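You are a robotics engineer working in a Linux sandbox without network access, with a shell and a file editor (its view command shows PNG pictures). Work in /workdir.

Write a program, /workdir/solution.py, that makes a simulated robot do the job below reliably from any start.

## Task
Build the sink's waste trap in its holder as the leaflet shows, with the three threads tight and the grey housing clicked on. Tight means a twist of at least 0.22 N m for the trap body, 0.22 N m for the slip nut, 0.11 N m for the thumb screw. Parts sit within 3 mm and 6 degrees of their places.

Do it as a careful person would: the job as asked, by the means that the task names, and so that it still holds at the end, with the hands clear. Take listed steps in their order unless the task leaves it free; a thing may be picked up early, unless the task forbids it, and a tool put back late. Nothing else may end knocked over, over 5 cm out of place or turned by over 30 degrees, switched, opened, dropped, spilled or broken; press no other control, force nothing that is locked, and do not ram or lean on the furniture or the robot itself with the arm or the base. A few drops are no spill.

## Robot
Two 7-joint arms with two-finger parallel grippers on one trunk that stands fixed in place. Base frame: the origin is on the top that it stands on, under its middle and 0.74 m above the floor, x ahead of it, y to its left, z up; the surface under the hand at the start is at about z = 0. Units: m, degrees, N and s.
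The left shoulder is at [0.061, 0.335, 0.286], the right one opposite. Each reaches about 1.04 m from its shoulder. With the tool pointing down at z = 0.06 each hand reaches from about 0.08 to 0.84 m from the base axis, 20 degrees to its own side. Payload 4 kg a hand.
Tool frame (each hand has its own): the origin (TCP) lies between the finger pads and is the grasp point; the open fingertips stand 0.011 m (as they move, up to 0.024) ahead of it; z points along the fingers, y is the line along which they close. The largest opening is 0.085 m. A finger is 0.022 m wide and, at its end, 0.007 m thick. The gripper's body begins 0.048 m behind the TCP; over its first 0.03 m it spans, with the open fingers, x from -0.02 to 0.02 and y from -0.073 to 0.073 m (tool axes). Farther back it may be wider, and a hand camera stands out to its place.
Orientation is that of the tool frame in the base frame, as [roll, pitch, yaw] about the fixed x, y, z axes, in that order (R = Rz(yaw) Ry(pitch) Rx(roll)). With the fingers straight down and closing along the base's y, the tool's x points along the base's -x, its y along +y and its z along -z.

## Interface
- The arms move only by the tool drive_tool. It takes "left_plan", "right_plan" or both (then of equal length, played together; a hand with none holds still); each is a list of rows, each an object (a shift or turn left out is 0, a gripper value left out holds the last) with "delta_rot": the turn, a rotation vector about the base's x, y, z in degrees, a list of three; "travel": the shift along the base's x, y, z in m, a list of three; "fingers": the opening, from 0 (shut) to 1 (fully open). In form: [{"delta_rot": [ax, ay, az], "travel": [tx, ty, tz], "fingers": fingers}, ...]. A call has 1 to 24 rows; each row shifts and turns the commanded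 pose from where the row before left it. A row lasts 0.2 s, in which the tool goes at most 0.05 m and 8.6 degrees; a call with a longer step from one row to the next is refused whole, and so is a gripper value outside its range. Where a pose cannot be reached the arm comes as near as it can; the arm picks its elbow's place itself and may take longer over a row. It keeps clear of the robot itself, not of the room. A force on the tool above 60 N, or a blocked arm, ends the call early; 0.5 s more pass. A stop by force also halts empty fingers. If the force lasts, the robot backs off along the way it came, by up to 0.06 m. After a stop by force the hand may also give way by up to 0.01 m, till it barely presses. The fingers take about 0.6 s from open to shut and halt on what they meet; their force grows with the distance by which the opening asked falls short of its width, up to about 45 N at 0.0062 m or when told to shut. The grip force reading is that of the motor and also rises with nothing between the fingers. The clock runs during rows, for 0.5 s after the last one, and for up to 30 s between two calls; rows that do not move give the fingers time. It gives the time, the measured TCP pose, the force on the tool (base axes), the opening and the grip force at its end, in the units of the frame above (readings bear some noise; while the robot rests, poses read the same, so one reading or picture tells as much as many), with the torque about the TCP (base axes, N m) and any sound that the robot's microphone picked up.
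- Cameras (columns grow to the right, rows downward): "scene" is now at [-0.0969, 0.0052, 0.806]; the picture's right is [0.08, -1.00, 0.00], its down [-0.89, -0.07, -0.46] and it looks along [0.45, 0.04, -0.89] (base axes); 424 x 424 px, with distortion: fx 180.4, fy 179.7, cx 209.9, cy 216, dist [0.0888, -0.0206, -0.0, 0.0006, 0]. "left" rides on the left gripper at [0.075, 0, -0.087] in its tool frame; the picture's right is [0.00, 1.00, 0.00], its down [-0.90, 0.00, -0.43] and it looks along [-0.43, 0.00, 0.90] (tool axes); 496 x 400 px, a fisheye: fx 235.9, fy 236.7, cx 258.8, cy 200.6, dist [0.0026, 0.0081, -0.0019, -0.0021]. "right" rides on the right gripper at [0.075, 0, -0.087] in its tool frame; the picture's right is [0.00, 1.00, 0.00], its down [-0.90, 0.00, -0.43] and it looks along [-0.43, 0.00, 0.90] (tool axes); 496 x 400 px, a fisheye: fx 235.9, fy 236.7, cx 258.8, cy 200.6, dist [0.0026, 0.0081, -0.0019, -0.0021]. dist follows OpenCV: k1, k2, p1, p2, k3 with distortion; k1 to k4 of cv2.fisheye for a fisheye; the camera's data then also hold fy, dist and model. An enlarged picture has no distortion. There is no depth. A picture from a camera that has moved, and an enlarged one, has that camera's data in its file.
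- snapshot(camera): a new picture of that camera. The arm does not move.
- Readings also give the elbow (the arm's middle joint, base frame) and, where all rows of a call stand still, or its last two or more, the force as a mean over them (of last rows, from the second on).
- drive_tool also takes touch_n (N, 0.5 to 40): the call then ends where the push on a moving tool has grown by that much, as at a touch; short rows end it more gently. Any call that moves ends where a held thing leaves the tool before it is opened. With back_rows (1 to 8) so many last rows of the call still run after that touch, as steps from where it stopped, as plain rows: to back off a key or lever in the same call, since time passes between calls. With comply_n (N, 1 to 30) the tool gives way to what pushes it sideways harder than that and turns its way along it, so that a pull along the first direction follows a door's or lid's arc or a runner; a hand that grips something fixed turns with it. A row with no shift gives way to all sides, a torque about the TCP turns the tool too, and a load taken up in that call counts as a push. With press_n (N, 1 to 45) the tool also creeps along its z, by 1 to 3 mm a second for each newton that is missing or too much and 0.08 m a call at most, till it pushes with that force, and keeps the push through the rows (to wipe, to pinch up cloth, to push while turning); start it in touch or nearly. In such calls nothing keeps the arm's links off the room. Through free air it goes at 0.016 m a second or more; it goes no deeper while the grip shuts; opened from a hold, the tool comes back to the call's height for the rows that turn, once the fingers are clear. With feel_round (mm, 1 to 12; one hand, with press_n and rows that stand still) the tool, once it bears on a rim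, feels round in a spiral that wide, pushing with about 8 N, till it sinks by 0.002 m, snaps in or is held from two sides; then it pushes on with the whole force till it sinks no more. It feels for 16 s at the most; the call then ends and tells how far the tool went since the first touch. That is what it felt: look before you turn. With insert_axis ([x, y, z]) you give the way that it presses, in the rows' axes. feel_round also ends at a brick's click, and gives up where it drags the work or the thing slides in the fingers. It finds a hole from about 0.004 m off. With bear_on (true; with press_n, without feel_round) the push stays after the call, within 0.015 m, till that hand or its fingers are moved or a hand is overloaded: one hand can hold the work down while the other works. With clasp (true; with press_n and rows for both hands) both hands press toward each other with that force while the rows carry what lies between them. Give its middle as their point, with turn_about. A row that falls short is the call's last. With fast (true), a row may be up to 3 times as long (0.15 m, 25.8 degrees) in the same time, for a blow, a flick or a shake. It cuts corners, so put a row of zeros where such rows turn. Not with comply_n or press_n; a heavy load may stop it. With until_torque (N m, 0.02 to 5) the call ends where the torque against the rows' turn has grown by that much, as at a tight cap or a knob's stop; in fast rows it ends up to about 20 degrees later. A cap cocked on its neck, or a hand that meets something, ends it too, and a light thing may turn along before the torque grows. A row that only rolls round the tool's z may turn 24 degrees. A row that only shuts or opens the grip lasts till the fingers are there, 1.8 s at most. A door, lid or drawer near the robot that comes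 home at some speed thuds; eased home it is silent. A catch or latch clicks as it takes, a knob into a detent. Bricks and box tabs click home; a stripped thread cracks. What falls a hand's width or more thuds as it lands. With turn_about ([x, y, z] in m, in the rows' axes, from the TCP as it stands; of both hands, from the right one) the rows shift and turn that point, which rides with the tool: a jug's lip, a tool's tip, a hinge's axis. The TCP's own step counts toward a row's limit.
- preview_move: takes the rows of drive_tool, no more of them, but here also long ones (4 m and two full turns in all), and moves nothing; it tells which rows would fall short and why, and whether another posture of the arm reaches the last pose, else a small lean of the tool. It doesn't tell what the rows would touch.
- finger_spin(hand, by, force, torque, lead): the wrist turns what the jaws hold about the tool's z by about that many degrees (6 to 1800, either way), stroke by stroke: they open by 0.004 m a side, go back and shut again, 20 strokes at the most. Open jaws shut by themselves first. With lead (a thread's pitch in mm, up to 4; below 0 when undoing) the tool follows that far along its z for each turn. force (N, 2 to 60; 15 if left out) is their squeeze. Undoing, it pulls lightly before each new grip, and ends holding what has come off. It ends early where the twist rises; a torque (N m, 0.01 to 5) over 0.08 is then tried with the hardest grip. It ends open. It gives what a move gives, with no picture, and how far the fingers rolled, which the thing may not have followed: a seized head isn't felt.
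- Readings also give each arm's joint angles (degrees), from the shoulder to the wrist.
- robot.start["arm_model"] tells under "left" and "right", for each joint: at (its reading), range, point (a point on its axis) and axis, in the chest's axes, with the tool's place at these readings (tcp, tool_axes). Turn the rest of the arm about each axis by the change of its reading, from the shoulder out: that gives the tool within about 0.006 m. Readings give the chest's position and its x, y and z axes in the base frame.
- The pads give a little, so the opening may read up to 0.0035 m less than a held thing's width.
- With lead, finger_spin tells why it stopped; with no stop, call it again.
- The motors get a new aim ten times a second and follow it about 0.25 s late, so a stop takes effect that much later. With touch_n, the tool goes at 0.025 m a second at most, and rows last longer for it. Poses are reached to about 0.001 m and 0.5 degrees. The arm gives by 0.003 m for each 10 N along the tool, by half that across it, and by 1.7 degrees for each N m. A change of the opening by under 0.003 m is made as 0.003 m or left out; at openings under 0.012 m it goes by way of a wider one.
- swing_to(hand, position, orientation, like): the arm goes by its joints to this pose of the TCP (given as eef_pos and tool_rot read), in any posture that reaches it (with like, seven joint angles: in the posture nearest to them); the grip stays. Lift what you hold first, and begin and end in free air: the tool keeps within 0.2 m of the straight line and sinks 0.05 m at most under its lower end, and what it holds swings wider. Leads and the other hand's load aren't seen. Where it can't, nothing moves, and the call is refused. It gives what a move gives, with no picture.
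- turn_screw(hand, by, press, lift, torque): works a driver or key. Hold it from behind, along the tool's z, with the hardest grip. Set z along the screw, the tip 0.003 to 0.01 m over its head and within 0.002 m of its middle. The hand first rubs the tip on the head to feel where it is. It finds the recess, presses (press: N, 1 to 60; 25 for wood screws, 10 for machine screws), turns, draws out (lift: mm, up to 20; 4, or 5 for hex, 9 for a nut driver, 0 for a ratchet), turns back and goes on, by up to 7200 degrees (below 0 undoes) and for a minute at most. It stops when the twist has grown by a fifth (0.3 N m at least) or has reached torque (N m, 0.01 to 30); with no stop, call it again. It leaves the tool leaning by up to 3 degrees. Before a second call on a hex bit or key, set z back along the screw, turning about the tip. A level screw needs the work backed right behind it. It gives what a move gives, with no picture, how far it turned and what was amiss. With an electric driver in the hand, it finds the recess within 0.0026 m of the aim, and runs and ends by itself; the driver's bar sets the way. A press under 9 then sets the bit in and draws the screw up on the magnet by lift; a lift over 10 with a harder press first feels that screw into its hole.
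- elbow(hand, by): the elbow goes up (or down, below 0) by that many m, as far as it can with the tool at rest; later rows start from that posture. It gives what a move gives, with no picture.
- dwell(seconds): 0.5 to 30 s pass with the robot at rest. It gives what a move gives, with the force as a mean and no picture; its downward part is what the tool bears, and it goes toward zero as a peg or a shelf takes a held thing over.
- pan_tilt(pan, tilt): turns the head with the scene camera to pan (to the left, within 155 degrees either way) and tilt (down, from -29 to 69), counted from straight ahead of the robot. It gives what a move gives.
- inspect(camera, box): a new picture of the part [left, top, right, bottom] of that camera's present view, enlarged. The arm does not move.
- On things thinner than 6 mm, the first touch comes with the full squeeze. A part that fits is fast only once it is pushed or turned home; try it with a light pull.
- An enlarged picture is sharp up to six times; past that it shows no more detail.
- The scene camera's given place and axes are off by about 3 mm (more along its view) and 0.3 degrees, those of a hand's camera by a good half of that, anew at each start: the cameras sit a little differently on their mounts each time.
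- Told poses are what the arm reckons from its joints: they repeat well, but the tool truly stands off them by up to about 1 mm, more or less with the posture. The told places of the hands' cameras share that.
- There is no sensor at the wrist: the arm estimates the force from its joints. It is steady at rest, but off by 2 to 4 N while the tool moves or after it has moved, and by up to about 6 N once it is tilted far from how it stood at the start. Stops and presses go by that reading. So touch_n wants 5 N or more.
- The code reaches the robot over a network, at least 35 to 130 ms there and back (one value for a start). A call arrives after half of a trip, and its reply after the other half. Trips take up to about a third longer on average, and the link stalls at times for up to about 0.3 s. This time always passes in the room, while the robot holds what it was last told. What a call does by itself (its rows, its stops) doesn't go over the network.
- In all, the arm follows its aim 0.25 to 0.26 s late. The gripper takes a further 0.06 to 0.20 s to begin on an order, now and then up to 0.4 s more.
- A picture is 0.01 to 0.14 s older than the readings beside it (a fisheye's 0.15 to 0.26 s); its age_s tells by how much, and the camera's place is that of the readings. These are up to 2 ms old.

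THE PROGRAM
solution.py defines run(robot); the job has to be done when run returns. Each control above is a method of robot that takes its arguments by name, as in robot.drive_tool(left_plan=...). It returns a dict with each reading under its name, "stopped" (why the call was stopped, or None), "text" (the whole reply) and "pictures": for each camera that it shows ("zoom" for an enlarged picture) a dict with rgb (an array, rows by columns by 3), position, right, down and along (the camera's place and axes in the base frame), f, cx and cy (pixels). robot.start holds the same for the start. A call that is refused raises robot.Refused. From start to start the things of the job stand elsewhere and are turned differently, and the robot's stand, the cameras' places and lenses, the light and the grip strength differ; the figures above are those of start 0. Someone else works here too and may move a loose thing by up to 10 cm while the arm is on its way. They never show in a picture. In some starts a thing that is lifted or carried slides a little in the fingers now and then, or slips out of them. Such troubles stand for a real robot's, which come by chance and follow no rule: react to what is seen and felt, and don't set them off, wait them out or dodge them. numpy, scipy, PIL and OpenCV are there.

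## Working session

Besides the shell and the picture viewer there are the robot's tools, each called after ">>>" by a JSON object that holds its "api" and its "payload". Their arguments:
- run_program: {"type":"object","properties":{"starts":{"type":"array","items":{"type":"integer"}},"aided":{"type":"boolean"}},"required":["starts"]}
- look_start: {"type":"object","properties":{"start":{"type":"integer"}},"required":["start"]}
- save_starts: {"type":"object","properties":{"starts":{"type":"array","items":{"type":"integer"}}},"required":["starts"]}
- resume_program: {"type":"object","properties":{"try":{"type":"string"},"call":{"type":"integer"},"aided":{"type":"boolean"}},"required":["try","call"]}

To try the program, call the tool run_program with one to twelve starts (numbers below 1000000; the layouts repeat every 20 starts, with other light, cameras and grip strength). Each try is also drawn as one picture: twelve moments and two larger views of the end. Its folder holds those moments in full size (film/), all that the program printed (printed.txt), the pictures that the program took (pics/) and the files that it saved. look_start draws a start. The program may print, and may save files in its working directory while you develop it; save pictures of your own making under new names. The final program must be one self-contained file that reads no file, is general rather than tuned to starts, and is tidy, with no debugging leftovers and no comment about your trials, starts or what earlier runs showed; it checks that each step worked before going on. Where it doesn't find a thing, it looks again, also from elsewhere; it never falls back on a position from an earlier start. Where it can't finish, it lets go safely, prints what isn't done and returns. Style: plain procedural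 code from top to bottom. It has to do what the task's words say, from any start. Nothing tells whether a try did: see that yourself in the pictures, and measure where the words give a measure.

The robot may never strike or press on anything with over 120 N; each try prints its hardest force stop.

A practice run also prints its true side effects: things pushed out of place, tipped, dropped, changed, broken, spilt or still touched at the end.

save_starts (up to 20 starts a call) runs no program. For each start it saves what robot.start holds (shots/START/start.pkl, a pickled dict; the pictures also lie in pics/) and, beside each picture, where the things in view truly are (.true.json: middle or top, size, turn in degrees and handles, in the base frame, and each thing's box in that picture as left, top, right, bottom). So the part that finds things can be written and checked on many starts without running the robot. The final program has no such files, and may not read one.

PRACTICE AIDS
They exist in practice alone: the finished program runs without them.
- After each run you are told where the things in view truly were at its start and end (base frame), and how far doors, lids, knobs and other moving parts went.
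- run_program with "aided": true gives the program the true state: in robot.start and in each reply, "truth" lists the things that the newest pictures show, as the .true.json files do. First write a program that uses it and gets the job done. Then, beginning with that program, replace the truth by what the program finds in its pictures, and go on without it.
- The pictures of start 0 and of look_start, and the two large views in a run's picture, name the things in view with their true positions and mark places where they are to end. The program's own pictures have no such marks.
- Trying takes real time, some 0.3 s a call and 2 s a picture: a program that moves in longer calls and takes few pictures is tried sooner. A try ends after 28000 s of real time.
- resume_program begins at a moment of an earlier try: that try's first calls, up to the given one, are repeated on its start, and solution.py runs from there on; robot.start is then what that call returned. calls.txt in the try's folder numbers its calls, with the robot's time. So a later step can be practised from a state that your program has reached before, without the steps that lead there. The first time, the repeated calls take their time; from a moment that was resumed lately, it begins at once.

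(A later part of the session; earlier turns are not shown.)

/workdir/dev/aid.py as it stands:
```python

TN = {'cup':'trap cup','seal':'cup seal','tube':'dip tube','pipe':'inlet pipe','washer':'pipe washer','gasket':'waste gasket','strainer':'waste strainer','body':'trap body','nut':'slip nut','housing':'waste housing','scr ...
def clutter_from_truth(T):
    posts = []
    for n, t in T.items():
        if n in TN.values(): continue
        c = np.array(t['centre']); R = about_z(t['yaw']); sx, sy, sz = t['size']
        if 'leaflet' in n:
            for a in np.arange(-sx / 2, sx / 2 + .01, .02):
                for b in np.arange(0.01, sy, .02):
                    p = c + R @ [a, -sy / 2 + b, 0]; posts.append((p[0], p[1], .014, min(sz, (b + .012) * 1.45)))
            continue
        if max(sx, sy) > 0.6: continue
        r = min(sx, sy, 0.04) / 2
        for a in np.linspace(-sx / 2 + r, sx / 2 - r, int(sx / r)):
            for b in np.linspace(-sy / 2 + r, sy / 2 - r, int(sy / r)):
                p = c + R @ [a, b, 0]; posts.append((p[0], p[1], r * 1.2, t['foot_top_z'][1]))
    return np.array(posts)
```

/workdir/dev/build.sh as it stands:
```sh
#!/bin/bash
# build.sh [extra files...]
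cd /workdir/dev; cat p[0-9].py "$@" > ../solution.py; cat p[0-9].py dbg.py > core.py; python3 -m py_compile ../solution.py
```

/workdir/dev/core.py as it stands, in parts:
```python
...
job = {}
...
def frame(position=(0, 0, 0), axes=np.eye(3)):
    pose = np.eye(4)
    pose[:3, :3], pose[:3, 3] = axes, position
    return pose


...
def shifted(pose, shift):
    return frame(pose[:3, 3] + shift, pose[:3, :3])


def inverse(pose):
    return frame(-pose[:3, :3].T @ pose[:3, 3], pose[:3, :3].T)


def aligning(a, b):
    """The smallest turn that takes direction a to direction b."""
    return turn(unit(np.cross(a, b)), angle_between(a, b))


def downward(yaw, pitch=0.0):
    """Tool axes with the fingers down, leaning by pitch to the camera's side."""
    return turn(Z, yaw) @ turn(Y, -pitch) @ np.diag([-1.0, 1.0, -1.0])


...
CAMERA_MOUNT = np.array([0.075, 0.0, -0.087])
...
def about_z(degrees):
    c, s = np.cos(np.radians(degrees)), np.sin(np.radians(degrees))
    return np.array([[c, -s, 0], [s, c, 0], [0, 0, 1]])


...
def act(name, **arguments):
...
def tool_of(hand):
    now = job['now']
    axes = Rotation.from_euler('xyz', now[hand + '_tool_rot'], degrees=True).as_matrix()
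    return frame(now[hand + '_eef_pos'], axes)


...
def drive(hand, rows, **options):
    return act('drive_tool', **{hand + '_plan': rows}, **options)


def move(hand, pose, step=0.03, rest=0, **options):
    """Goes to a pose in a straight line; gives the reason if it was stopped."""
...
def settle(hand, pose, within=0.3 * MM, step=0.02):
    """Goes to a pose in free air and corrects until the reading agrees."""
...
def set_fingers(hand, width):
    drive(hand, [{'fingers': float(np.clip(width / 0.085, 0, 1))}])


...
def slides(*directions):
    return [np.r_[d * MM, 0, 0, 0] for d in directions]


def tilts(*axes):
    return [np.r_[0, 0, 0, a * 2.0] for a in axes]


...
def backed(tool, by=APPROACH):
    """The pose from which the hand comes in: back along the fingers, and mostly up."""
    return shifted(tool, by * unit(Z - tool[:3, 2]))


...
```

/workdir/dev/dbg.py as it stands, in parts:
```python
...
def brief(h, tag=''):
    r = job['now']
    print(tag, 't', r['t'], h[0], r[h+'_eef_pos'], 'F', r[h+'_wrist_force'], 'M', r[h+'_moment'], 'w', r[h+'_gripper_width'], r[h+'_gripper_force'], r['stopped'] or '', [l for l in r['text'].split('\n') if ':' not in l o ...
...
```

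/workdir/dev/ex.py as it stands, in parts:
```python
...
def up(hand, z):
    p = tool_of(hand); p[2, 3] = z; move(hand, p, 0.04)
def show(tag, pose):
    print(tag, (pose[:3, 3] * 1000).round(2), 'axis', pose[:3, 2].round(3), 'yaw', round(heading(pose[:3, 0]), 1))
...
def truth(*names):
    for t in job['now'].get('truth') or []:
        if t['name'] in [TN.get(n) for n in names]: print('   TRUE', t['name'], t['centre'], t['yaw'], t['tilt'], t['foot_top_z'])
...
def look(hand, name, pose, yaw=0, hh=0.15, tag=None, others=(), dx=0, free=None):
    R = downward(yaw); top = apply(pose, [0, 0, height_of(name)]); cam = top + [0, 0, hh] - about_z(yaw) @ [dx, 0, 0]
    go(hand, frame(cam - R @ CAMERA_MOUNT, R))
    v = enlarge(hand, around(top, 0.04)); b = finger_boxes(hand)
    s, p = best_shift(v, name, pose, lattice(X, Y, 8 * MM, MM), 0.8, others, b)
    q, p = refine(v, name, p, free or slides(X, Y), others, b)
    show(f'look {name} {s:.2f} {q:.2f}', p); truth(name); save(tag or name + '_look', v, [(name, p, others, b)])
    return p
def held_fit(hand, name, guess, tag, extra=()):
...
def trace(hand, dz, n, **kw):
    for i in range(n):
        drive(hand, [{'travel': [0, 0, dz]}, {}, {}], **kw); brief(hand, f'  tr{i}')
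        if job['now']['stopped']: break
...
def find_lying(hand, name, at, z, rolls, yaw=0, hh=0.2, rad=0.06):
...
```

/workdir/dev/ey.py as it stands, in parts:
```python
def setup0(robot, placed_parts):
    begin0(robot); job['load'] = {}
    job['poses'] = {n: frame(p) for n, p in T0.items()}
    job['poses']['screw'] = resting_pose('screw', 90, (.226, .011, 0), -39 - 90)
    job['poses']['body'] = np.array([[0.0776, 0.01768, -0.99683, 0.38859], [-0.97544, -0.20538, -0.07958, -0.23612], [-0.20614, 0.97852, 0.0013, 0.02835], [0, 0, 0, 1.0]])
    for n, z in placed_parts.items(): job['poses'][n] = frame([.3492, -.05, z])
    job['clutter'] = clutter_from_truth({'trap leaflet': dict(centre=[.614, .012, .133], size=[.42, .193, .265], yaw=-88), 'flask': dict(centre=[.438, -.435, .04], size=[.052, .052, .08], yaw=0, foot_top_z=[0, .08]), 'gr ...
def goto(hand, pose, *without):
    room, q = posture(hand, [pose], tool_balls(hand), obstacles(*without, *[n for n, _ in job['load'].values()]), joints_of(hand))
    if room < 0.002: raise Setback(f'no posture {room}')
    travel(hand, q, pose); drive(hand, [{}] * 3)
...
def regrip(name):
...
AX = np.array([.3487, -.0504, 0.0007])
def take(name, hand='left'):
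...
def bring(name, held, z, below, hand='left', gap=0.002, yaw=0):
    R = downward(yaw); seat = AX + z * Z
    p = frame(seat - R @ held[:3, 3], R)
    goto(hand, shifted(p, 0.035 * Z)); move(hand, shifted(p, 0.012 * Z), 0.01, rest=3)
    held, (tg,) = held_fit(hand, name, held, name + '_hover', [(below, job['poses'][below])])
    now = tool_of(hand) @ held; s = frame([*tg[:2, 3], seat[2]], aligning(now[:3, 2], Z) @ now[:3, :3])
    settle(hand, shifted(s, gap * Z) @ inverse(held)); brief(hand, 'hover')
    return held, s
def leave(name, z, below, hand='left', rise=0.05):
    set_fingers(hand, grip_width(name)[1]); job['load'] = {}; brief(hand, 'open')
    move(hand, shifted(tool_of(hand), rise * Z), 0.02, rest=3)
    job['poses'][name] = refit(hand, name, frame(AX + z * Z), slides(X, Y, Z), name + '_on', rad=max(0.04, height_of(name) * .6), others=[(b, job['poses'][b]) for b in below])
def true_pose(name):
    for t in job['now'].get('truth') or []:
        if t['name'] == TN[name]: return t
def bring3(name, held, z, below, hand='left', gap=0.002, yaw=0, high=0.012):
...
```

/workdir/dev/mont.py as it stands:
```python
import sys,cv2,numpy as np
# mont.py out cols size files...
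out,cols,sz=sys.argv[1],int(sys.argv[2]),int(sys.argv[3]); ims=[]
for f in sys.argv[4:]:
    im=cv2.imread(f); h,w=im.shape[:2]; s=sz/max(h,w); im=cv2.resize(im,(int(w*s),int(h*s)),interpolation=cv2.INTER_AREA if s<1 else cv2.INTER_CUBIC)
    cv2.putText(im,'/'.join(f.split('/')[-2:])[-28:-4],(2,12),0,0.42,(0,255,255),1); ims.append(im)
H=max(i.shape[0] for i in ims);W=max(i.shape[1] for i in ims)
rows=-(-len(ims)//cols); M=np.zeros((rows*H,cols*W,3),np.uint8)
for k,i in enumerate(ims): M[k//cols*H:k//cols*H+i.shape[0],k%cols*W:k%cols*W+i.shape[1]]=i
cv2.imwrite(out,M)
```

```bash
cd /workdir; cut -c1-200 runs/030_start0/printed.txt
```

```text
spin t 752.5 r [0.3482, -0.048, 0.1547] F [-0.8, -0.4, -0.3] M [0.04, -0.35, 0.14] w 0.0736 0.1  ['fingers rolled: 360.0', 'strokes: 3']
   rolled 360.0 3
   TRUE inlet pipe [0.348, -0.05, 0.145] -68.0 0 [0.097, 0.193]
   TRUE pipe washer [0.348, -0.05, 0.146] -129.0 0 [0.143, 0.149]
   TRUE trap body [0.361, -0.04, 0.102] 38.0 0 [0.061, 0.143]
   TRUE slip nut [0.348, -0.05, 0.141] 172.0 0 [0.129, 0.153]
spin t 774.7 r [0.3477, -0.0481, 0.155] F [0.0, -0.3, -0.5] M [0.09, -0.09, 0.13] w 0.0736 0.1 the twist at the wrist rose to the torque asked for ['fingers rolled: 12.0', 'strokes: 2', 'stopped: the 
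   rolled 12.0 2
   TRUE inlet pipe [0.348, -0.05, 0.145] -66.0 0 [0.097, 0.193]
   TRUE pipe washer [0.348, -0.05, 0.146] -128.0 0 [0.143, 0.149]
   TRUE trap body [0.361, -0.039, 0.102] 39.0 0 [0.061, 0.143]
   TRUE slip nut [0.348, -0.05, 0.141] 150.0 0 [0.129, 0.153]
spin t 786.8 r [0.3485, -0.0482, 0.155] F [-0.2, -1.5, 0.0] M [0.05, -0.16, 0.1] w 0.0733 0.1 the twist at the wrist rose to the torque asked for ['fingers rolled: 2.0', 'strokes: 2', 'stopped: the tw
   rolled 2.0 2
   TRUE inlet pipe [0.348, -0.049, 0.145] -67.0 0 [0.097, 0.193]
   TRUE pipe washer [0.348, -0.05, 0.146] -128.0 0 [0.143, 0.149]
   TRUE trap body [0.361, -0.039, 0.102] 39.0 0 [0.061, 0.143]
   TRUE slip nut [0.348, -0.05, 0.141] 147.0 0 [0.129, 0.153]
spin t 798.9 r [0.3478, -0.048, 0.155] F [-0.8, -1.6, -0.2] M [0.19, -0.29, 0.1] w 0.0733 0.0 the twist at the wrist rose to the torque asked for ['fingers rolled: 3.0', 'strokes: 2', 'stopped: the tw
   rolled 3.0 2
   TRUE inlet pipe [0.348, -0.05, 0.145] -67.0 0 [0.097, 0.193]
   TRUE pipe washer [0.348, -0.05, 0.146] -128.0 0 [0.143, 0.149]
   TRUE trap body [0.361, -0.039, 0.102] 39.0 0 [0.061, 0.143]
   TRUE slip nut [0.348, -0.05, 0.141] 142.0 0 [0.129, 0.153]
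take housing 0.025 120
refit housing 0.82 [451.38 242.56   0.44] axis [0. 0. 1.] yaw 0.0
   TRUE waste housing [0.451, 0.243, 0.023] -177.0 0 [0.0, 0.046]
at t 823.1 l [0.4507, 0.243, 0.0512] F [-1.4, -0.6, -1.4] M [0.09, -0.17, 0.19] w 0.0777 0.0  []
grip t 824.8 l [0.4507, 0.243, 0.0514] F [-1.0, -0.1, -1.2] M [-0.01, -0.1, 0.17] w 0.0577 43.7  []
None
held housing 0.76 in tool [-0.7  -0.95 51.63] axis [ 0.001  0.003 -1.   ] yaw -60.1
   world [349.7  -50.66 205.37] axis [-0.001  0.003  1.   ] yaw -120.2
   TRUE waste housing [0.349, -0.05, 0.228] 65.0 0 [0.205, 0.251]
   target pipe 0.59 [348.6 -50.7  97. ] axis [0. 0. 1.] yaw 0.0
hover t 842.4 l [0.3478, -0.0495, 0.247] F [1.7, -1.7, 0.1] M [0.44, 0.36, -0.03] w 0.0573 42.9  []
  tr0 t 843.5 l [0.3485, -0.0496, 0.2428] F [-1.3, 0.4, 1.0] M [0.13, -0.12, -0.11] w 0.0573 42.4  []
  tr1 t 844.7 l [0.3482, -0.0497, 0.2393] F [-1.8, -0.9, -0.3] M [0.37, -0.26, -0.07] w 0.0573 42.4  []
  tr2 t 845.9 l [0.3484, -0.0498, 0.2346] F [-1.3, -2.7, 1.6] M [0.57, -0.13, -0.1] w 0.0573 43.0  []
  tr3 t 847.1 l [0.3484, -0.0499, 0.2311] F [-1.0, -0.9, 1.1] M [0.4, -0.04, -0.06] w 0.0573 42.7  []
  tr4 t 848.2 l [0.3483, -0.0497, 0.2278] F [-0.5, -0.4, 1.4] M [0.25, -0.15, 0.01] w 0.0573 42.5  []
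  tr5 t 849.4 l [0.349, -0.0504, 0.2277] F [-0.1, 0.1, 7.5] M [0.35, 0.14, 0.08] w 0.0573 42.4  []
  tr6 t 850.6 l [0.3489, -0.0505, 0.2275] F [-1.7, 0.9, 14.3] M [0.38, 0.06, 0.0] w 0.0573 42.8  []
  tr7 t 851.8 l [0.3488, -0.0507, 0.2265] F [-2.9, 1.8, 18.7] M [0.48, -0.06, 0.06] w 0.0573 43.1  ['heard: snap']
   TRUE inlet pipe [0.349, -0.051, 0.145] -67.0 0 [0.097, 0.193]
   TRUE waste housing [0.349, -0.051, 0.198] 65.0 0 [0.175, 0.221]
```

```bash
cd /workdir/dev; tail -1 ../runs/030_start0/calls.txt
cat > e24.py <<'EOF'
def run(robot):
    setup0(robot, {'cup': .012, 'seal': .0573, 'tube': .037, 'body': .061, 'pipe': .097, 'washer': .143, 'nut': .129, 'housing': .175}); h = 'left'
    job['poses']['body'] = frame(AX + .061 * Z, about_z(39))
    print(list(job['now'].keys()))
    leave('housing', .175, ['pipe', 'nut', 'body'])
    held = take('gasket', h)
    held, s = bring3('gasket', held, .221, 'housing', gap=0.003)
    trace(h, -0.0015, 3, touch_n=6)
    act('snapshot', camera='left'); truth('gasket')
    leave('gasket', .2174, ['housing'], rise=0.02)
    up(h, 0.30)
    held = take('strainer', h)
    held, s = bring('strainer', held, .221, 'housing')
    trace(h, -0.004, 5, touch_n=6)
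    act('snapshot', camera='left'); truth('strainer', 'gasket')
    leave('strainer', .213, ['housing', 'gasket'], rise=0.04)
    job['poses']['block'] = look(h, 'block', job['poses']['block'], hh=0.13, free=slides(X, Y) + tilts(Z))
EOF
./build.sh dbg.py ex.py aid.py ey.py e24.py
```

```text
370 851.8 s snapshot
```

>>> {"api": "resume_program", "payload": {"try": "030_start0", "call": 370, "aided": true}}

```text
start 0: the program ran to its end; ended at 954 s after 65 calls; force stops 0; side effects: none; picture: runs/031_start0/film.png
truly, at the start (base frame, m): trap cup middle [0.138, -0.062, 0.031], turned -163.0 degrees; cup seal middle [0.265, 0.089, 0.011], turned -92.0 degrees; dip tube middle [0.24, -0.087, 0.03], turned 105.0 degrees; inlet pipe middle [0.341, 0.14, 0.048], turned -9.0 degrees; pipe washer middle [0.35, 0.086, 0.012], turned -92.0 degrees; waste gasket middle [0.435, 0.083, 0.011], turned -92.0 degrees; waste strainer middle [0.439, -0.132, 0.006], turned 93.0 degrees; trap body middle [0.347, -0.256, 0.025], turned -86.0 degrees; slip nut middle [0.173, 0.11, 0.012], turned 148.0 degrees; waste housing middle [0.451, 0.243, 0.023], turned -177.0 degrees; thumb screw middle [0.226, 0.011, 0.01], turned -39.0 degrees; trap leaflet middle [0.614, 0.012, 0.133], turned -88.0 degrees; seal rest middle [0.35, 0.086, 0.005], turned -92.0 degrees; soap grate middle [0.378, -0.355, 0.007], turned -86.0 degrees; short flask middle [0.438, -0.435, 0.04], turned -90.0 degrees; screw block middle [0.288, 0.265, 0.011], turned -90.0 degrees
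truly, at the end (base frame, m): trap cup middle [0.348, -0.05, 0.043], turned 89.0 degrees; inlet pipe middle [0.348, -0.05, 0.145], turned -66.0 degrees; waste gasket middle [0.348, -0.05, 0.219], turned -137.0 degrees; waste strainer middle [0.347, -0.05, 0.219], turned -12.0 degrees; trap body middle [0.361, -0.039, 0.102], turned 40.0 degrees; slip nut middle [0.348, -0.05, 0.141], turned 143.0 degrees; waste housing middle [0.348, -0.05, 0.198], turned 64.0 degrees; thumb screw middle [0.226, 0.011, 0.01], turned -39.0 degrees; screw block middle [0.288, 0.265, 0.011], turned -90.0 degrees; seal rest middle [0.349, 0.086, 0.005], turned -92.0 degrees; stone stand middle [0.323, -0.632, 0.011], turned -90.0 degrees; trap leaflet middle [0.614, 0.012, 0.133], turned -88.0 degrees; black collar middle [0.258, -0.435, 0.013], turned -90.0 degrees; tall flask middle [0.438, -0.835, 0.055], turned -90.0 degrees; bristle head middle [0.443, -0.735, 0.023], turned -90.0 degrees; long pump tube middle [0.408, -0.964, 0.07], turned -90.0 degrees
078 45.0  []
  tr0 t 884.4 l [0.3472, -0.0246, 0.247] F [0.3, -1.2, 0.5] M [0.24, 0.15, -0.12] w 0.0078 44.6  []
  tr1 t 885.6 l [0.3474, -0.0247, 0.2455] F [-0.2, -0.5, -0.3] M [0.16, 0.02, 0.0] w 0.0078 44.7  []
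  tr2 t 886.8 l [0.3476, -0.0246, 0.2449] F [0.0, -0.9, 1.5] M [0.21, 0.09, -0.09] w 0.0078 44.5  []
   TRUE waste gasket [0.348, -0.05, 0.223] -138.0 1 [0.22, 0.225]
open t 888.0 l [0.3476, -0.0246, 0.2454] F [-1.4, 0.3, 2.8] M [0.09, -0.07, -0.08] w 0.0163 0.1  []
refit gasket 0.83 [347.65 -50.48 217.61] axis [0. 0. 1.] yaw 0.0
   TRUE waste gasket [0.348, -0.05, 0.219] -137.0 0 [0.217, 0.222]
take strainer 0.025 105
refit strainer 0.84 [ 440.22 -132.84   -0.02] axis [0. 0. 1.] yaw 0.0
   TRUE waste strainer [0.439, -0.132, 0.006] 93.0 0 [0.0, 0.012]
at t 909.7 l [0.4397, -0.1326, 0.025] F [0.6, -1.7, 0.0] M [0.37, 0.05, 0.08] w 0.0792 0.0  []
grip t 911.4 l [0.4408, -0.1335, 0.0255] F [-1.4, -1.4, -0.6] M [0.34, -0.21, -0.02] w 0.0588 43.8  []
None
held strainer 0.87 in tool [-2.52 -1.3  24.94] axis [ 0.003  0.016 -1.   ] yaw -74.9
   world [350.18 -52.16 233.85] axis [-0.001  0.014  1.   ] yaw -105.1
   TRUE waste strainer [0.35, -0.051, 0.24] -12.0 1 [0.233, 0.246]
   target housing 0.70 [348.28 -51.26 175.29] axis [0. 0. 1.] yaw 0.0
hover t 932.0 l [0.3456, -0.0501, 0.2488] F [-1.8, -1.2, -0.2] M [0.3, -0.12, -0.07] w 0.0588 44.1  []
  tr0 t 933.1 l [0.3456, -0.0493, 0.2446] F [-0.4, -0.5, 0.4] M [0.07, 0.06, 0.14] w 0.0588 43.6  []
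  tr1 t 934.3 l [0.3456, -0.0492, 0.2409] F [-0.8, 0.3, -0.2] M [0.09, -0.1, 0.12] w 0.0588 43.8  []
  tr2 t 935.4 l [0.3457, -0.0493, 0.2377] F [-2.9, -0.3, 1.0] M [0.29, -0.32, 0.09] w 0.0588 43.7 stopped in row 3 (left hand): the force on the tool changed by as much as was asked; the commanded pose now lies on the row's line, as far along as the tool got ["stopped in row 3 (left hand): the force on the tool changed by as much as was asked; the commanded pose now lies on the row's line, as far along as the tool got"]
   TRUE waste gasket [0.348, -0.05, 0.219] -137.0 0 [0.217, 0.222]
   TRUE waste strainer [0.348, -0.049, 0.219] -12.0 0 [0.213, 0.225]
open t 936.5 l [0.3457, -0.0493, 0.2376] F [-2.9, -0.6, 0.4] M [0.29, -0.31, 0.1] w 0.0795 0.1  []
refit strainer 0.86 [347.89 -50.31 213.02] axis [0. 0. 1.] yaw 0.0
   TRUE waste strainer [0.347, -0.05, 0.219] -12.0 0 [0.213, 0.225]
look block 0.63 0.77 [288.16 264.19   0.  ] axis [0. 0. 1.] yaw -0.1
   TRUE screw block [0.288, 0.265, 0.011] -90.0 0 [0.0, 0.022]
```

```bash
cd /workdir; cut -c1-170 runs/031_start0/printed.txt
```

```text
['stopped', 'text', 't', 'left_eef_pos', 'left_tool_rot', 'left_wrist_force', 'left_moment', 'left_gripper_width', 'left_gripper_force', 'left_joint angles', 'left_elbow'
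open t 853.6 l [0.3489, -0.0507, 0.2266] F [0.3, -0.8, -0.8] M [0.37, 0.06, 0.07] w 0.0784 0.2  []
refit housing 0.80 [347.88 -50.75 175.29] axis [0. 0. 1.] yaw 0.0
   TRUE waste housing [0.348, -0.05, 0.198] 64.0 0 [0.175, 0.221]
take gasket 0.025 45
refit gasket 0.89 [434.94  81.77   9.32] axis [0. 0. 1.] yaw 0.0
   TRUE waste gasket [0.435, 0.083, 0.011] -92.0 0 [0.009, 0.014]
at t 865.4 l [0.4163, 0.1004, 0.0336] F [-0.6, 0.2, 0.7] M [0.02, 0.03, -0.02] w 0.017 0.0  []
grip t 866.4 l [0.4164, 0.1004, 0.0337] F [-0.4, 0.2, 1.1] M [0.02, 0.05, -0.02] w 0.0078 44.8  []
None
held gasket 0.78 [349.56 -50.31 234.54] axis [-0.009  0.009  1.   ] yaw -45.3
   TRUE waste gasket [0.349, -0.049, 0.237] -138.0 1 [0.234, 0.239]
   target housing 0.73 [348.27 -50.92 175.29] axis [0. 0. 1.] yaw 0.0
   TRUE waste housing [0.348, -0.05, 0.198] 64.0 0 [0.175, 0.221]
hover t 883.3 l [0.3473, -0.0244, 0.2483] F [-0.7, -2.2, -0.2] M [0.46, 0.04, -0.09] w 0.0078 45.0  []
  tr0 t 884.4 l [0.3472, -0.0246, 0.247] F [0.3, -1.2, 0.5] M [0.24, 0.15, -0.12] w 0.0078 44.6  []
  tr1 t 885.6 l [0.3474, -0.0247, 0.2455] F [-0.2, -0.5, -0.3] M [0.16, 0.02, 0.0] w 0.0078 44.7  []
  tr2 t 886.8 l [0.3476, -0.0246, 0.2449] F [0.0, -0.9, 1.5] M [0.21, 0.09, -0.09] w 0.0078 44.5  []
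   TRUE waste gasket [0.348, -0.05, 0.223] -138.0 1 [0.22, 0.225]
open t 888.0 l [0.3476, -0.0246, 0.2454] F [-1.4, 0.3, 2.8] M [0.09, -0.07, -0.08] w 0.0163 0.1  []
refit gasket 0.83 [347.65 -50.48 217.61] axis [0. 0. 1.] yaw 0.0
   TRUE waste gasket [0.348, -0.05, 0.219] -137.0 0 [0.217, 0.222]
take strainer 0.025 105
refit strainer 0.84 [ 440.22 -132.84   -0.02] axis [0. 0. 1.] yaw 0.0
   TRUE waste strainer [0.439, -0.132, 0.006] 93.0 0 [0.0, 0.012]
at t 909.7 l [0.4397, -0.1326, 0.025] F [0.6, -1.7, 0.0] M [0.37, 0.05, 0.08] w 0.0792 0.0  []
grip t 911.4 l [0.4408, -0.1335, 0.0255] F [-1.4, -1.4, -0.6] M [0.34, -0.21, -0.02] w 0.0588 43.8  []
None
held strainer 0.87 in tool [-2.52 -1.3  24.94] axis [ 0.003  0.016 -1.   ] yaw -74.9
   world [350.18 -52.16 233.85] axis [-0.001  0.014  1.   ] yaw -105.1
   TRUE waste strainer [0.35, -0.051, 0.24] -12.0 1 [0.233, 0.246]
   target housing 0.70 [348.28 -51.26 175.29] axis [0. 0. 1.] yaw 0.0
hover t 932.0 l [0.3456, -0.0501, 0.2488] F [-1.8, -1.2, -0.2] M [0.3, -0.12, -0.07] w 0.0588 44.1  []
  tr0 t 933.1 l [0.3456, -0.0493, 0.2446] F [-0.4, -0.5, 0.4] M [0.07, 0.06, 0.14] w 0.0588 43.6  []
  tr1 t 934.3 l [0.3456, -0.0492, 0.2409] F [-0.8, 0.3, -0.2] M [0.09, -0.1, 0.12] w 0.0588 43.8  []
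  tr2 t 935.4 l [0.3457, -0.0493, 0.2377] F [-2.9, -0.3, 1.0] M [0.29, -0.32, 0.09] w 0.0588 43.7 stopped in row 3 (left hand): the force on the tool changed by as much a
   TRUE waste gasket [0.348, -0.05, 0.219] -137.0 0 [0.217, 0.222]
   TRUE waste strainer [0.348, -0.049, 0.219] -12.0 0 [0.213, 0.225]
open t 936.5 l [0.3457, -0.0493, 0.2376] F [-2.9, -0.6, 0.4] M [0.29, -0.31, 0.1] w 0.0795 0.1  []
refit strainer 0.86 [347.89 -50.31 213.02] axis [0. 0. 1.] yaw 0.0
   TRUE waste strainer [0.347, -0.05, 0.219] -12.0 0 [0.213, 0.225]
look block 0.63 0.77 [288.16 264.19   0.  ] axis [0. 0. 1.] yaw -0.1
   TRUE screw block [0.288, 0.265, 0.011] -90.0 0 [0.0, 0.022]
```

```bash
cd /workdir; python3 dev/mont.py /tmp/m.png 3 420 runs/031_start0/block_look.png runs/031_start0/strainer_on.png runs/031_start0/gasket_on.png; tail -1 runs/031_start0/calls.txt
```

```text
435 954.3 s inspect
```

View /tmp/m.png

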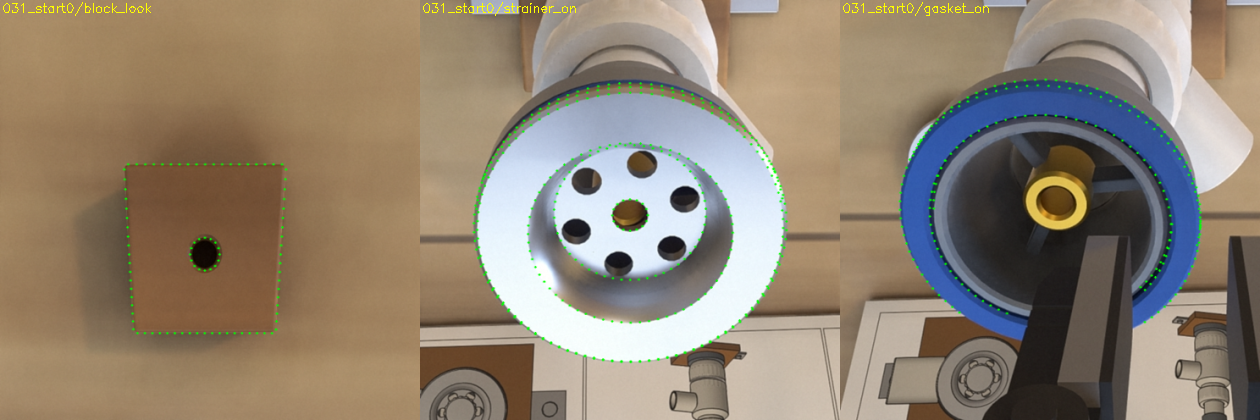

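```bash
cd /workdir/dev
cat > e25.py <<'EOF'
ALL = {'cup': .012, 'seal': .0573, 'tube': .037, 'body': .061, 'pipe': .097, 'washer': .143, 'nut': .129, 'housing': .175, 'gasket': .2174, 'strainer': .213}
def run(robot):
    setup0(robot, ALL); h = 'left'
    job['poses']['body'] = frame(AX + .061 * Z, about_z(39))
    job['poses']['block'] = frame([.2882, .2642, 0])
    R = downward(0); goto(h, frame(np.array([.226, .011, .17]) - R @ CAMERA_MOUNT, R))
    job['poses']['screw'] = find_lying(h, 'screw', (.226, .011), .0101, [0], hh=0.16, rad=0.035)
    hand, held, target = regrip('screw')
    show('target', target)
    move(hand, shifted(target, 0.026 * Z) @ inverse(held), 0.01, rest=3)
    held, (tg,) = held_fit(hand, 'screw', held, 'screw_hover', [('block', job['poses']['block'])])
    now = tool_of(hand) @ held; s = frame([*tg[:2, 3], .022], aligning(now[:3, 2], Z) @ now[:3, :3])
    settle(hand, shifted(s, .002 * Z) @ inverse(held)); brief(hand, 'hover')
    act('snapshot', camera=hand); truth('screw', 'block')
    trace(hand, -0.004, 7, touch_n=6)
    act('snapshot', camera=hand); truth('screw', 'block')
    print('screw z', (tool_of(hand) @ held)[2, 3])
EOF
./build.sh dbg.py ex.py aid.py ey.py e25.py
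```

```text
(no output)
```

>>> {"api": "resume_program", "payload": {"try": "031_start0", "call": 435, "aided": true}}

```text
start 0: the program crashed; ended at 954 s after 0 calls; force stops 0; side effects: none; picture: runs/032_start0/film.png
truly, at the start (base frame, m): trap cup middle [0.138, -0.062, 0.031], turned -163.0 degrees; cup seal middle [0.265, 0.089, 0.011], turned -92.0 degrees; dip tube middle [0.24, -0.087, 0.03], turned 105.0 degrees; inlet pipe middle [0.341, 0.14, 0.048], turned -9.0 degrees; pipe washer middle [0.35, 0.086, 0.012], turned -92.0 degrees; waste gasket middle [0.435, 0.083, 0.011], turned -92.0 degrees; waste strainer middle [0.439, -0.132, 0.006], turned 93.0 degrees; trap body middle [0.347, -0.256, 0.025], turned -86.0 degrees; slip nut middle [0.173, 0.11, 0.012], turned 148.0 degrees; waste housing middle [0.451, 0.243, 0.023], turned -177.0 degrees; thumb screw middle [0.226, 0.011, 0.01], turned -39.0 degrees; trap leaflet middle [0.614, 0.012, 0.133], turned -88.0 degrees; seal rest middle [0.35, 0.086, 0.005], turned -92.0 degrees; soap grate middle [0.378, -0.355, 0.007], turned -86.0 degrees; short flask middle [0.438, -0.435, 0.04], turned -90.0 degrees; screw block middle [0.288, 0.265, 0.011], turned -90.0 degrees
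truly, at the end (base frame, m): trap cup middle [0.348, -0.05, 0.043], turned 89.0 degrees; inlet pipe middle [0.348, -0.05, 0.145], turned -66.0 degrees; waste gasket middle [0.348, -0.05, 0.219], turned -137.0 degrees; waste strainer middle [0.347, -0.05, 0.219], turned -12.0 degrees; trap body middle [0.361, -0.039, 0.102], turned 40.0 degrees; slip nut middle [0.348, -0.05, 0.141], turned 143.0 degrees; waste housing middle [0.348, -0.05, 0.198], turned 64.0 degrees; thumb screw middle [0.226, 0.011, 0.01], turned -39.0 degrees; screw block middle [0.288, 0.265, 0.011], turned -90.0 degrees; seal rest middle [0.349, 0.086, 0.005], turned -92.0 degrees; stone stand middle [0.323, -0.632, 0.011], turned -90.0 degrees; trap leaflet middle [0.614, 0.012, 0.133], turned -88.0 degrees; black collar middle [0.258, -0.435, 0.013], turned -90.0 degrees; tall flask middle [0.438, -0.835, 0.055], turned -90.0 degrees; bristle head middle [0.443, -0.735, 0.023], turned -90.0 degrees; long pump tube middle [0.408, -0.964, 0.07], turned -90.0 degrees
Traceback (most recent call last):
  File "solution.py", line 1103, in run
    R = downward(0); goto(h, frame(np.array([.226, .011, .17]) - R @ CAMERA_MOUNT, R))
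                     ~~~~^^^^^^^^^^^^^^^^^^^^^^^^^^^^^^^^^^^^^^^^^^^^^^^^^^^^^^^^^^^^^
  File "solution.py", line 1041, in goto
    travel(hand, q, pose); drive(hand, [{}] * 3)
    ~~~~~~^^^^^^^^^^^^^^^
  File "solution.py", line 767, in travel
    way = find_way(hand, joints, tool_balls(hand), obstacles(*held))
  File "solution.py", line 743, in find_way
    raise Setback('there is no clear way for the arm')
<run_path>.Setback: there is no clear way for the arm
```

```bash
cd /workdir; cut -c1-170 runs/032_start0/printed.txt;  python3 dev/mont.py /tmp/m.png 5 300 runs/032_start0/screw_{lying,pre,lifted,turned,hover}.png
```

```text
Traceback (most recent call last):
  File "solution.py", line 1103, in run
    R = downward(0); goto(h, frame(np.array([.226, .011, .17]) - R @ CAMERA_MOUNT, R))
                     ~~~~^^^^^^^^^^^^^^^^^^^^^^^^^^^^^^^^^^^^^^^^^^^^^^^^^^^^^^^^^^^^^
  File "solution.py", line 1041, in goto
    travel(hand, q, pose); drive(hand, [{}] * 3)
    ~~~~~~^^^^^^^^^^^^^^^
  File "solution.py", line 767, in travel
    way = find_way(hand, joints, tool_balls(hand), obstacles(*held))
  File "solution.py", line 743, in find_way
    raise Setback('there is no clear way for the arm')
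<run_path>.Setback: there is no clear way for the arm[ WARN:0@0.010] global loadsave.cpp:275 findDecoder imread_('runs/032_start0/screw_lying.png'): can't open/read file: check file path/integrity
Traceback (most recent call last):
  File "/workdir/dev/mont.py", line 5, in <module>
    im=cv2.imread(f); h,w=im.shape[:2]; s=sz/max(h,w); im=cv2.resize(im,(int(w*s),int(h*s)),interpolation=cv2.INTER_AREA if s<1 else cv2.INTER_CUBIC)
                          ^^^^^^^^
AttributeError: 'NoneType' object has no attribute 'shape'
```

View /tmp/m.png

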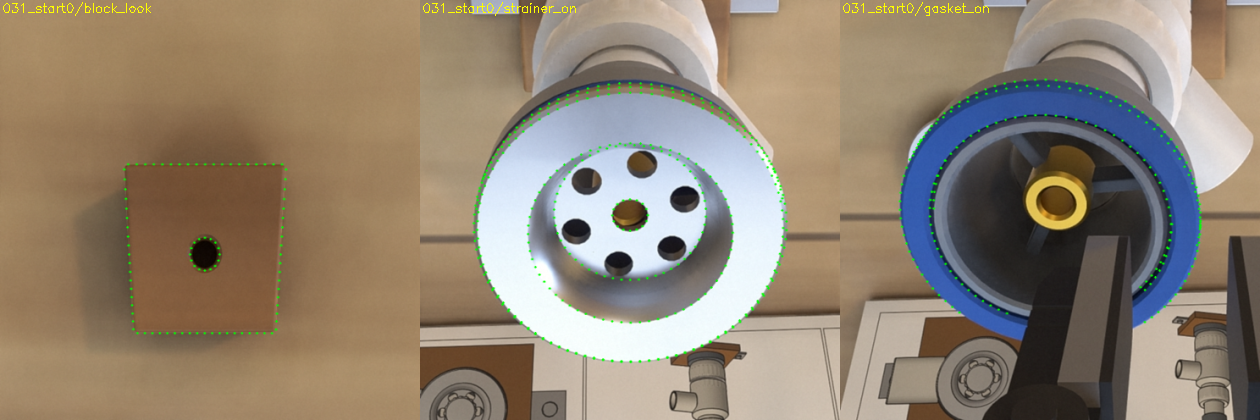

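```bash
cd /workdir/dev; python3 - <<'EOF'
s=open('e25.py').read()
s=s.replace("R = downward(0); goto(h, frame(np.array([.226, .011, .17]) - R @ CAMERA_MOUNT, R))","R = downward(90); goto(h, frame(np.array([.226, .011, .21]) - R @ CAMERA_MOUNT, R))").replace("[0], hh=0.16,","[0], yaw=90, hh=0.2,")
open('e25.py','w').write(s)
EOF
./build.sh dbg.py ex.py aid.py ey.py e25.py
```

```text
(no output)
```

>>> {"api": "resume_program", "payload": {"try": "031_start0", "call": 435, "aided": true}}

```text
start 0: the program ran to its end; ended at 1022 s after 38 calls; force stops 0; side effects: trap screw is still touched; picture: runs/033_start0/film.png
truly, at the start (base frame, m): trap cup middle [0.138, -0.062, 0.031], turned -163.0 degrees; cup seal middle [0.265, 0.089, 0.011], turned -92.0 degrees; dip tube middle [0.24, -0.087, 0.03], turned 105.0 degrees; inlet pipe middle [0.341, 0.14, 0.048], turned -9.0 degrees; pipe washer middle [0.35, 0.086, 0.012], turned -92.0 degrees; waste gasket middle [0.435, 0.083, 0.011], turned -92.0 degrees; waste strainer middle [0.439, -0.132, 0.006], turned 93.0 degrees; trap body middle [0.347, -0.256, 0.025], turned -86.0 degrees; slip nut middle [0.173, 0.11, 0.012], turned 148.0 degrees; waste housing middle [0.451, 0.243, 0.023], turned -177.0 degrees; thumb screw middle [0.226, 0.011, 0.01], turned -39.0 degrees; trap leaflet middle [0.614, 0.012, 0.133], turned -88.0 degrees; seal rest middle [0.35, 0.086, 0.005], turned -92.0 degrees; soap grate middle [0.378, -0.355, 0.007], turned -86.0 degrees; short flask middle [0.438, -0.435, 0.04], turned -90.0 degrees; screw block middle [0.288, 0.265, 0.011], turned -90.0 degrees
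truly, at the end (base frame, m): trap cup middle [0.348, -0.05, 0.043], turned 89.0 degrees; trap body middle [0.361, -0.039, 0.102], turned 40.0 degrees; thumb screw middle [0.288, 0.267, 0.042], turned -118.0 degrees; screw block middle [0.288, 0.265, 0.011], turned -90.0 degrees; seal rest middle [0.349, 0.086, 0.005], turned -92.0 degrees; bamboo tray middle [0.308, 0.75, 0.018], turned -90.0 degrees; trap leaflet middle [0.614, 0.012, 0.133], turned -88.0 degrees
[0.32, 0.3, 0.28, 0.23, 0.22, 0.22]
lying screw 0.63 [242.64  -2.37  10.1 ] axis [-0.78   0.626  0.   ] yaw 141.2
[-0.  0. -1.]
   TRUE thumb screw [0.226, 0.011, 0.01] -39.0 90 [0.0, 0.02]
regrip right 180.0 -55 [0.2882 0.2642 0.006 ]
refit screw 0.60 [241.13  -1.28  10.1 ] axis [-0.776  0.631  0.   ] yaw 140.9
   TRUE thumb screw [0.226, 0.011, 0.01] -39.0 90 [0.0, 0.02]
at t 996.5 r [0.2057, 0.0267, 0.0286] F [-1.4, 0.5, -1.4] M [-0.33, -0.52, 0.27] w 0.04 0.0  []
grip t 998.2 r [0.2056, 0.0275, 0.0275] F [-1.5, -0.1, -1.3] M [-0.23, -0.48, 0.28] w 0.02 44.5  []
refit screw 0.68 [241.99  -2.68  60.39] axis [-0.777  0.629 -0.009] yaw -61.2
   TRUE thumb screw [0.226, 0.011, 0.061] 56.0 90 [0.05, 0.071]
0.024884774754930918
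refit screw 0.78 [289.55 264.72  45.81] axis [-0.007 -0.003  1.   ] yaw 59.9
   TRUE thumb screw [0.288, 0.263, 0.066] -118.0 0 [0.046, 0.087]
target [288.2 264.2   6. ] axis [0. 0. 1.] yaw 60.0
held screw 0.82 in tool [-28.47   0.91  41.11] axis [ 0.831 -0.018 -0.557] yaw -0.0
   world [287.56 263.2   32.55] axis [0.004 0.017 1.   ] yaw 59.9
   TRUE thumb screw [0.286, 0.263, 0.053] -118.0 0 [0.032, 0.073]
   target block 0.83 [289.52 266.69   0.  ] axis [0. 0. 1.] yaw 0.0
hover t 1019.9 r [0.2801, 0.2516, 0.0708] F [-1.0, -1.4, -0.3] M [0.27, -0.23, 0.1] w 0.02 45.1  []
   TRUE thumb screw [0.288, 0.266, 0.044] -118.0 1 [0.024, 0.065]
   TRUE screw block [0.288, 0.265, 0.011] -90.0 0 [0.0, 0.022]
  tr0 t 1021.2 r [0.2802, 0.2521, 0.0691] F [-0.1, -1.4, 1.9] M [0.35, -0.21, 0.24] w 0.02 45.0  []
  tr1 t 1022.3 r [0.2803, 0.2517, 0.069] F [-0.3, -0.8, 0.4] M [0.31, -0.15, 0.19] w 0.02 44.8 stopped in row 3 (right hand): the force on the tool changed by as much as was asked; the commanded pose now lies on the row's line, as far along as the tool got ["stopped in row 3 (right hand): the force on the tool changed by as much as was asked; the commanded pose now lies on the row's line, as far along as the tool got"]
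   TRUE thumb screw [0.288, 0.267, 0.042] -118.0 1 [0.022, 0.063]
   TRUE screw block [0.288, 0.265, 0.011] -90.0 0 [0.0, 0.022]
screw z 0.022565406275028448
```

```bash
cd /workdir; cut -c1-170 runs/033_start0/printed.txt;  python3 dev/mont.py /tmp/m.png 5 300 runs/033_start0/screw_{lying,pre,lifted,turned,hover}.png
```

```text
[0.32, 0.3, 0.28, 0.23, 0.22, 0.22]
lying screw 0.63 [242.64  -2.37  10.1 ] axis [-0.78   0.626  0.   ] yaw 141.2
[-0.  0. -1.]
   TRUE thumb screw [0.226, 0.011, 0.01] -39.0 90 [0.0, 0.02]
regrip right 180.0 -55 [0.2882 0.2642 0.006 ]
refit screw 0.60 [241.13  -1.28  10.1 ] axis [-0.776  0.631  0.   ] yaw 140.9
   TRUE thumb screw [0.226, 0.011, 0.01] -39.0 90 [0.0, 0.02]
at t 996.5 r [0.2057, 0.0267, 0.0286] F [-1.4, 0.5, -1.4] M [-0.33, -0.52, 0.27] w 0.04 0.0  []
grip t 998.2 r [0.2056, 0.0275, 0.0275] F [-1.5, -0.1, -1.3] M [-0.23, -0.48, 0.28] w 0.02 44.5  []
refit screw 0.68 [241.99  -2.68  60.39] axis [-0.777  0.629 -0.009] yaw -61.2
   TRUE thumb screw [0.226, 0.011, 0.061] 56.0 90 [0.05, 0.071]
0.024884774754930918
refit screw 0.78 [289.55 264.72  45.81] axis [-0.007 -0.003  1.   ] yaw 59.9
   TRUE thumb screw [0.288, 0.263, 0.066] -118.0 0 [0.046, 0.087]
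target [288.2 264.2   6. ] axis [0. 0. 1.] yaw 60.0
held screw 0.82 in tool [-28.47   0.91  41.11] axis [ 0.831 -0.018 -0.557] yaw -0.0
   world [287.56 263.2   32.55] axis [0.004 0.017 1.   ] yaw 59.9
   TRUE thumb screw [0.286, 0.263, 0.053] -118.0 0 [0.032, 0.073]
   target block 0.83 [289.52 266.69   0.  ] axis [0. 0. 1.] yaw 0.0
hover t 1019.9 r [0.2801, 0.2516, 0.0708] F [-1.0, -1.4, -0.3] M [0.27, -0.23, 0.1] w 0.02 45.1  []
   TRUE thumb screw [0.288, 0.266, 0.044] -118.0 1 [0.024, 0.065]
   TRUE screw block [0.288, 0.265, 0.011] -90.0 0 [0.0, 0.022]
  tr0 t 1021.2 r [0.2802, 0.2521, 0.0691] F [-0.1, -1.4, 1.9] M [0.35, -0.21, 0.24] w 0.02 45.0  []
  tr1 t 1022.3 r [0.2803, 0.2517, 0.069] F [-0.3, -0.8, 0.4] M [0.31, -0.15, 0.19] w 0.02 44.8 stopped in row 3 (right hand): the force on the tool changed by as much as 
   TRUE thumb screw [0.288, 0.267, 0.042] -118.0 1 [0.022, 0.063]
   TRUE screw block [0.288, 0.265, 0.011] -90.0 0 [0.0, 0.022]
screw z 0.022565406275028448
```

```bash
cd /workdir; python3 dev/mont.py /tmp/m.png 4 400 runs/033_start0/screw_{pre,lifted,turned,hover}.png
```

```text
(no output)
```

View /tmp/m.png

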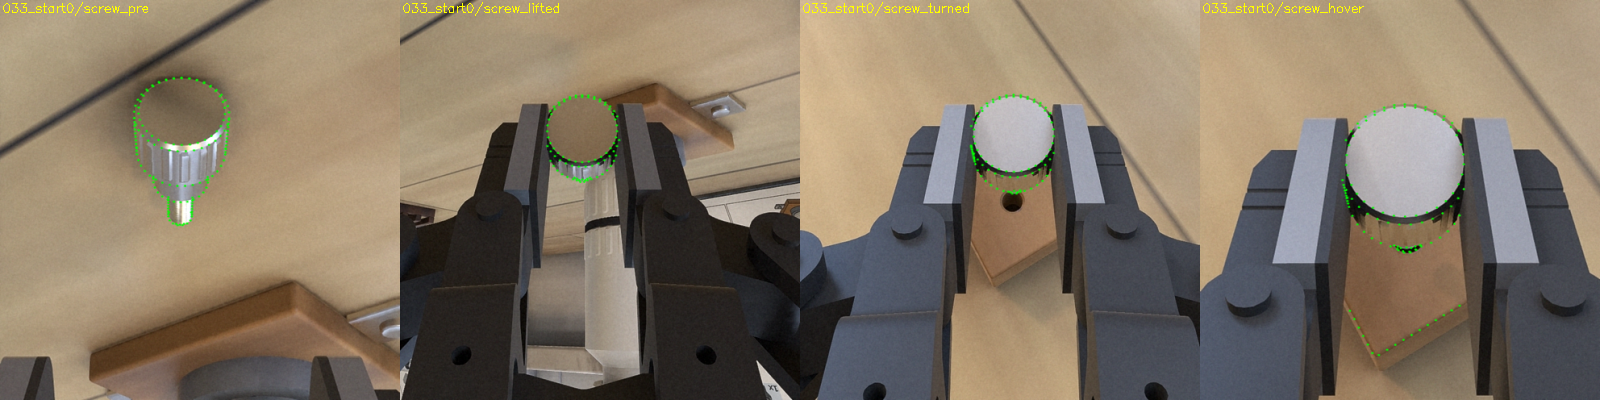

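```bash
cd /workdir/dev; tail -1 ../runs/033_start0/calls.txt; cat > e26.py <<'EOF'
ALL = {'cup': .012, 'seal': .0573, 'tube': .037, 'body': .061, 'pipe': .097, 'washer': .143, 'nut': .129, 'housing': .175, 'gasket': .2174, 'strainer': .213}
def spin(h, **kw):
    r = act('finger_spin', hand=h, **kw); brief(h, 'spin'); print('   rolled', r.get('fingers rolled'), r.get('strokes'))
def run(robot):
    setup0(robot, ALL); h = 'right'
    job['poses']['body'] = frame(AX + .061 * Z, about_z(39))
    job['poses']['block'] = frame([.2882, .2642, 0])
    r = drive(h, [{}] * 3, press_n=8, feel_round=4, insert_axis=[0, 0, -1]); brief(h, 'feel'); print({k: v for k, v in r.items() if not k.startswith(('left', 'right', 'pic', 'text', 'chest'))})
    act('snapshot', camera=h); truth('screw', 'block')
    trace(h, -0.004, 5, touch_n=6)
    act('snapshot', camera=h); truth('screw', 'block')
    set_fingers(h, 0.04); move(h, backed(tool_of(h)), 0.02, rest=2)
    act('snapshot', camera=h); truth('screw', 'block')
    t = true_pose('screw'); job['poses']['screw'] = frame([*t['centre'][:2], t['foot_top_z'][0]])
    h = 'left'
    held = take('screw', h)
    R = downward(0); seat = AX + .216 * Z
    p = frame(seat - R @ held[:3, 3], R)
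    goto(h, shifted(p, 0.04 * Z)); move(h, shifted(p, 0.022 * Z), 0.01, rest=3)
    held, (tg,) = held_fit(h, 'screw', held, 'screw_hover', [('strainer', job['poses']['strainer'])])
    now = tool_of(h) @ held; s = frame([*tg[:2, 3], seat[2]], aligning(now[:3, 2], Z) @ now[:3, :3])
    settle(h, shifted(s, .003 * Z) @ inverse(held)); brief(h, 'hover')
    trace(h, -0.002, 8, touch_n=6)
    act('snapshot', camera=h); truth('screw', 'strainer')
    set_fingers(h, 0.034); act('snapshot', camera=h); truth('screw', 'strainer')
    settle(h, frame([*tg[:2, 3], tool_of(h)[2, 3]], R))
    for i in range(5):
        spin(h, by=720, force=15, torque=0.18, lead=1)
        act('snapshot', camera=h); truth('screw', 'strainer', 'housing')
        if job['now']['stopped']: break
EOF
./build.sh dbg.py ex.py aid.py ey.py e26.py
```

```text
473 1022.4 s snapshot
```

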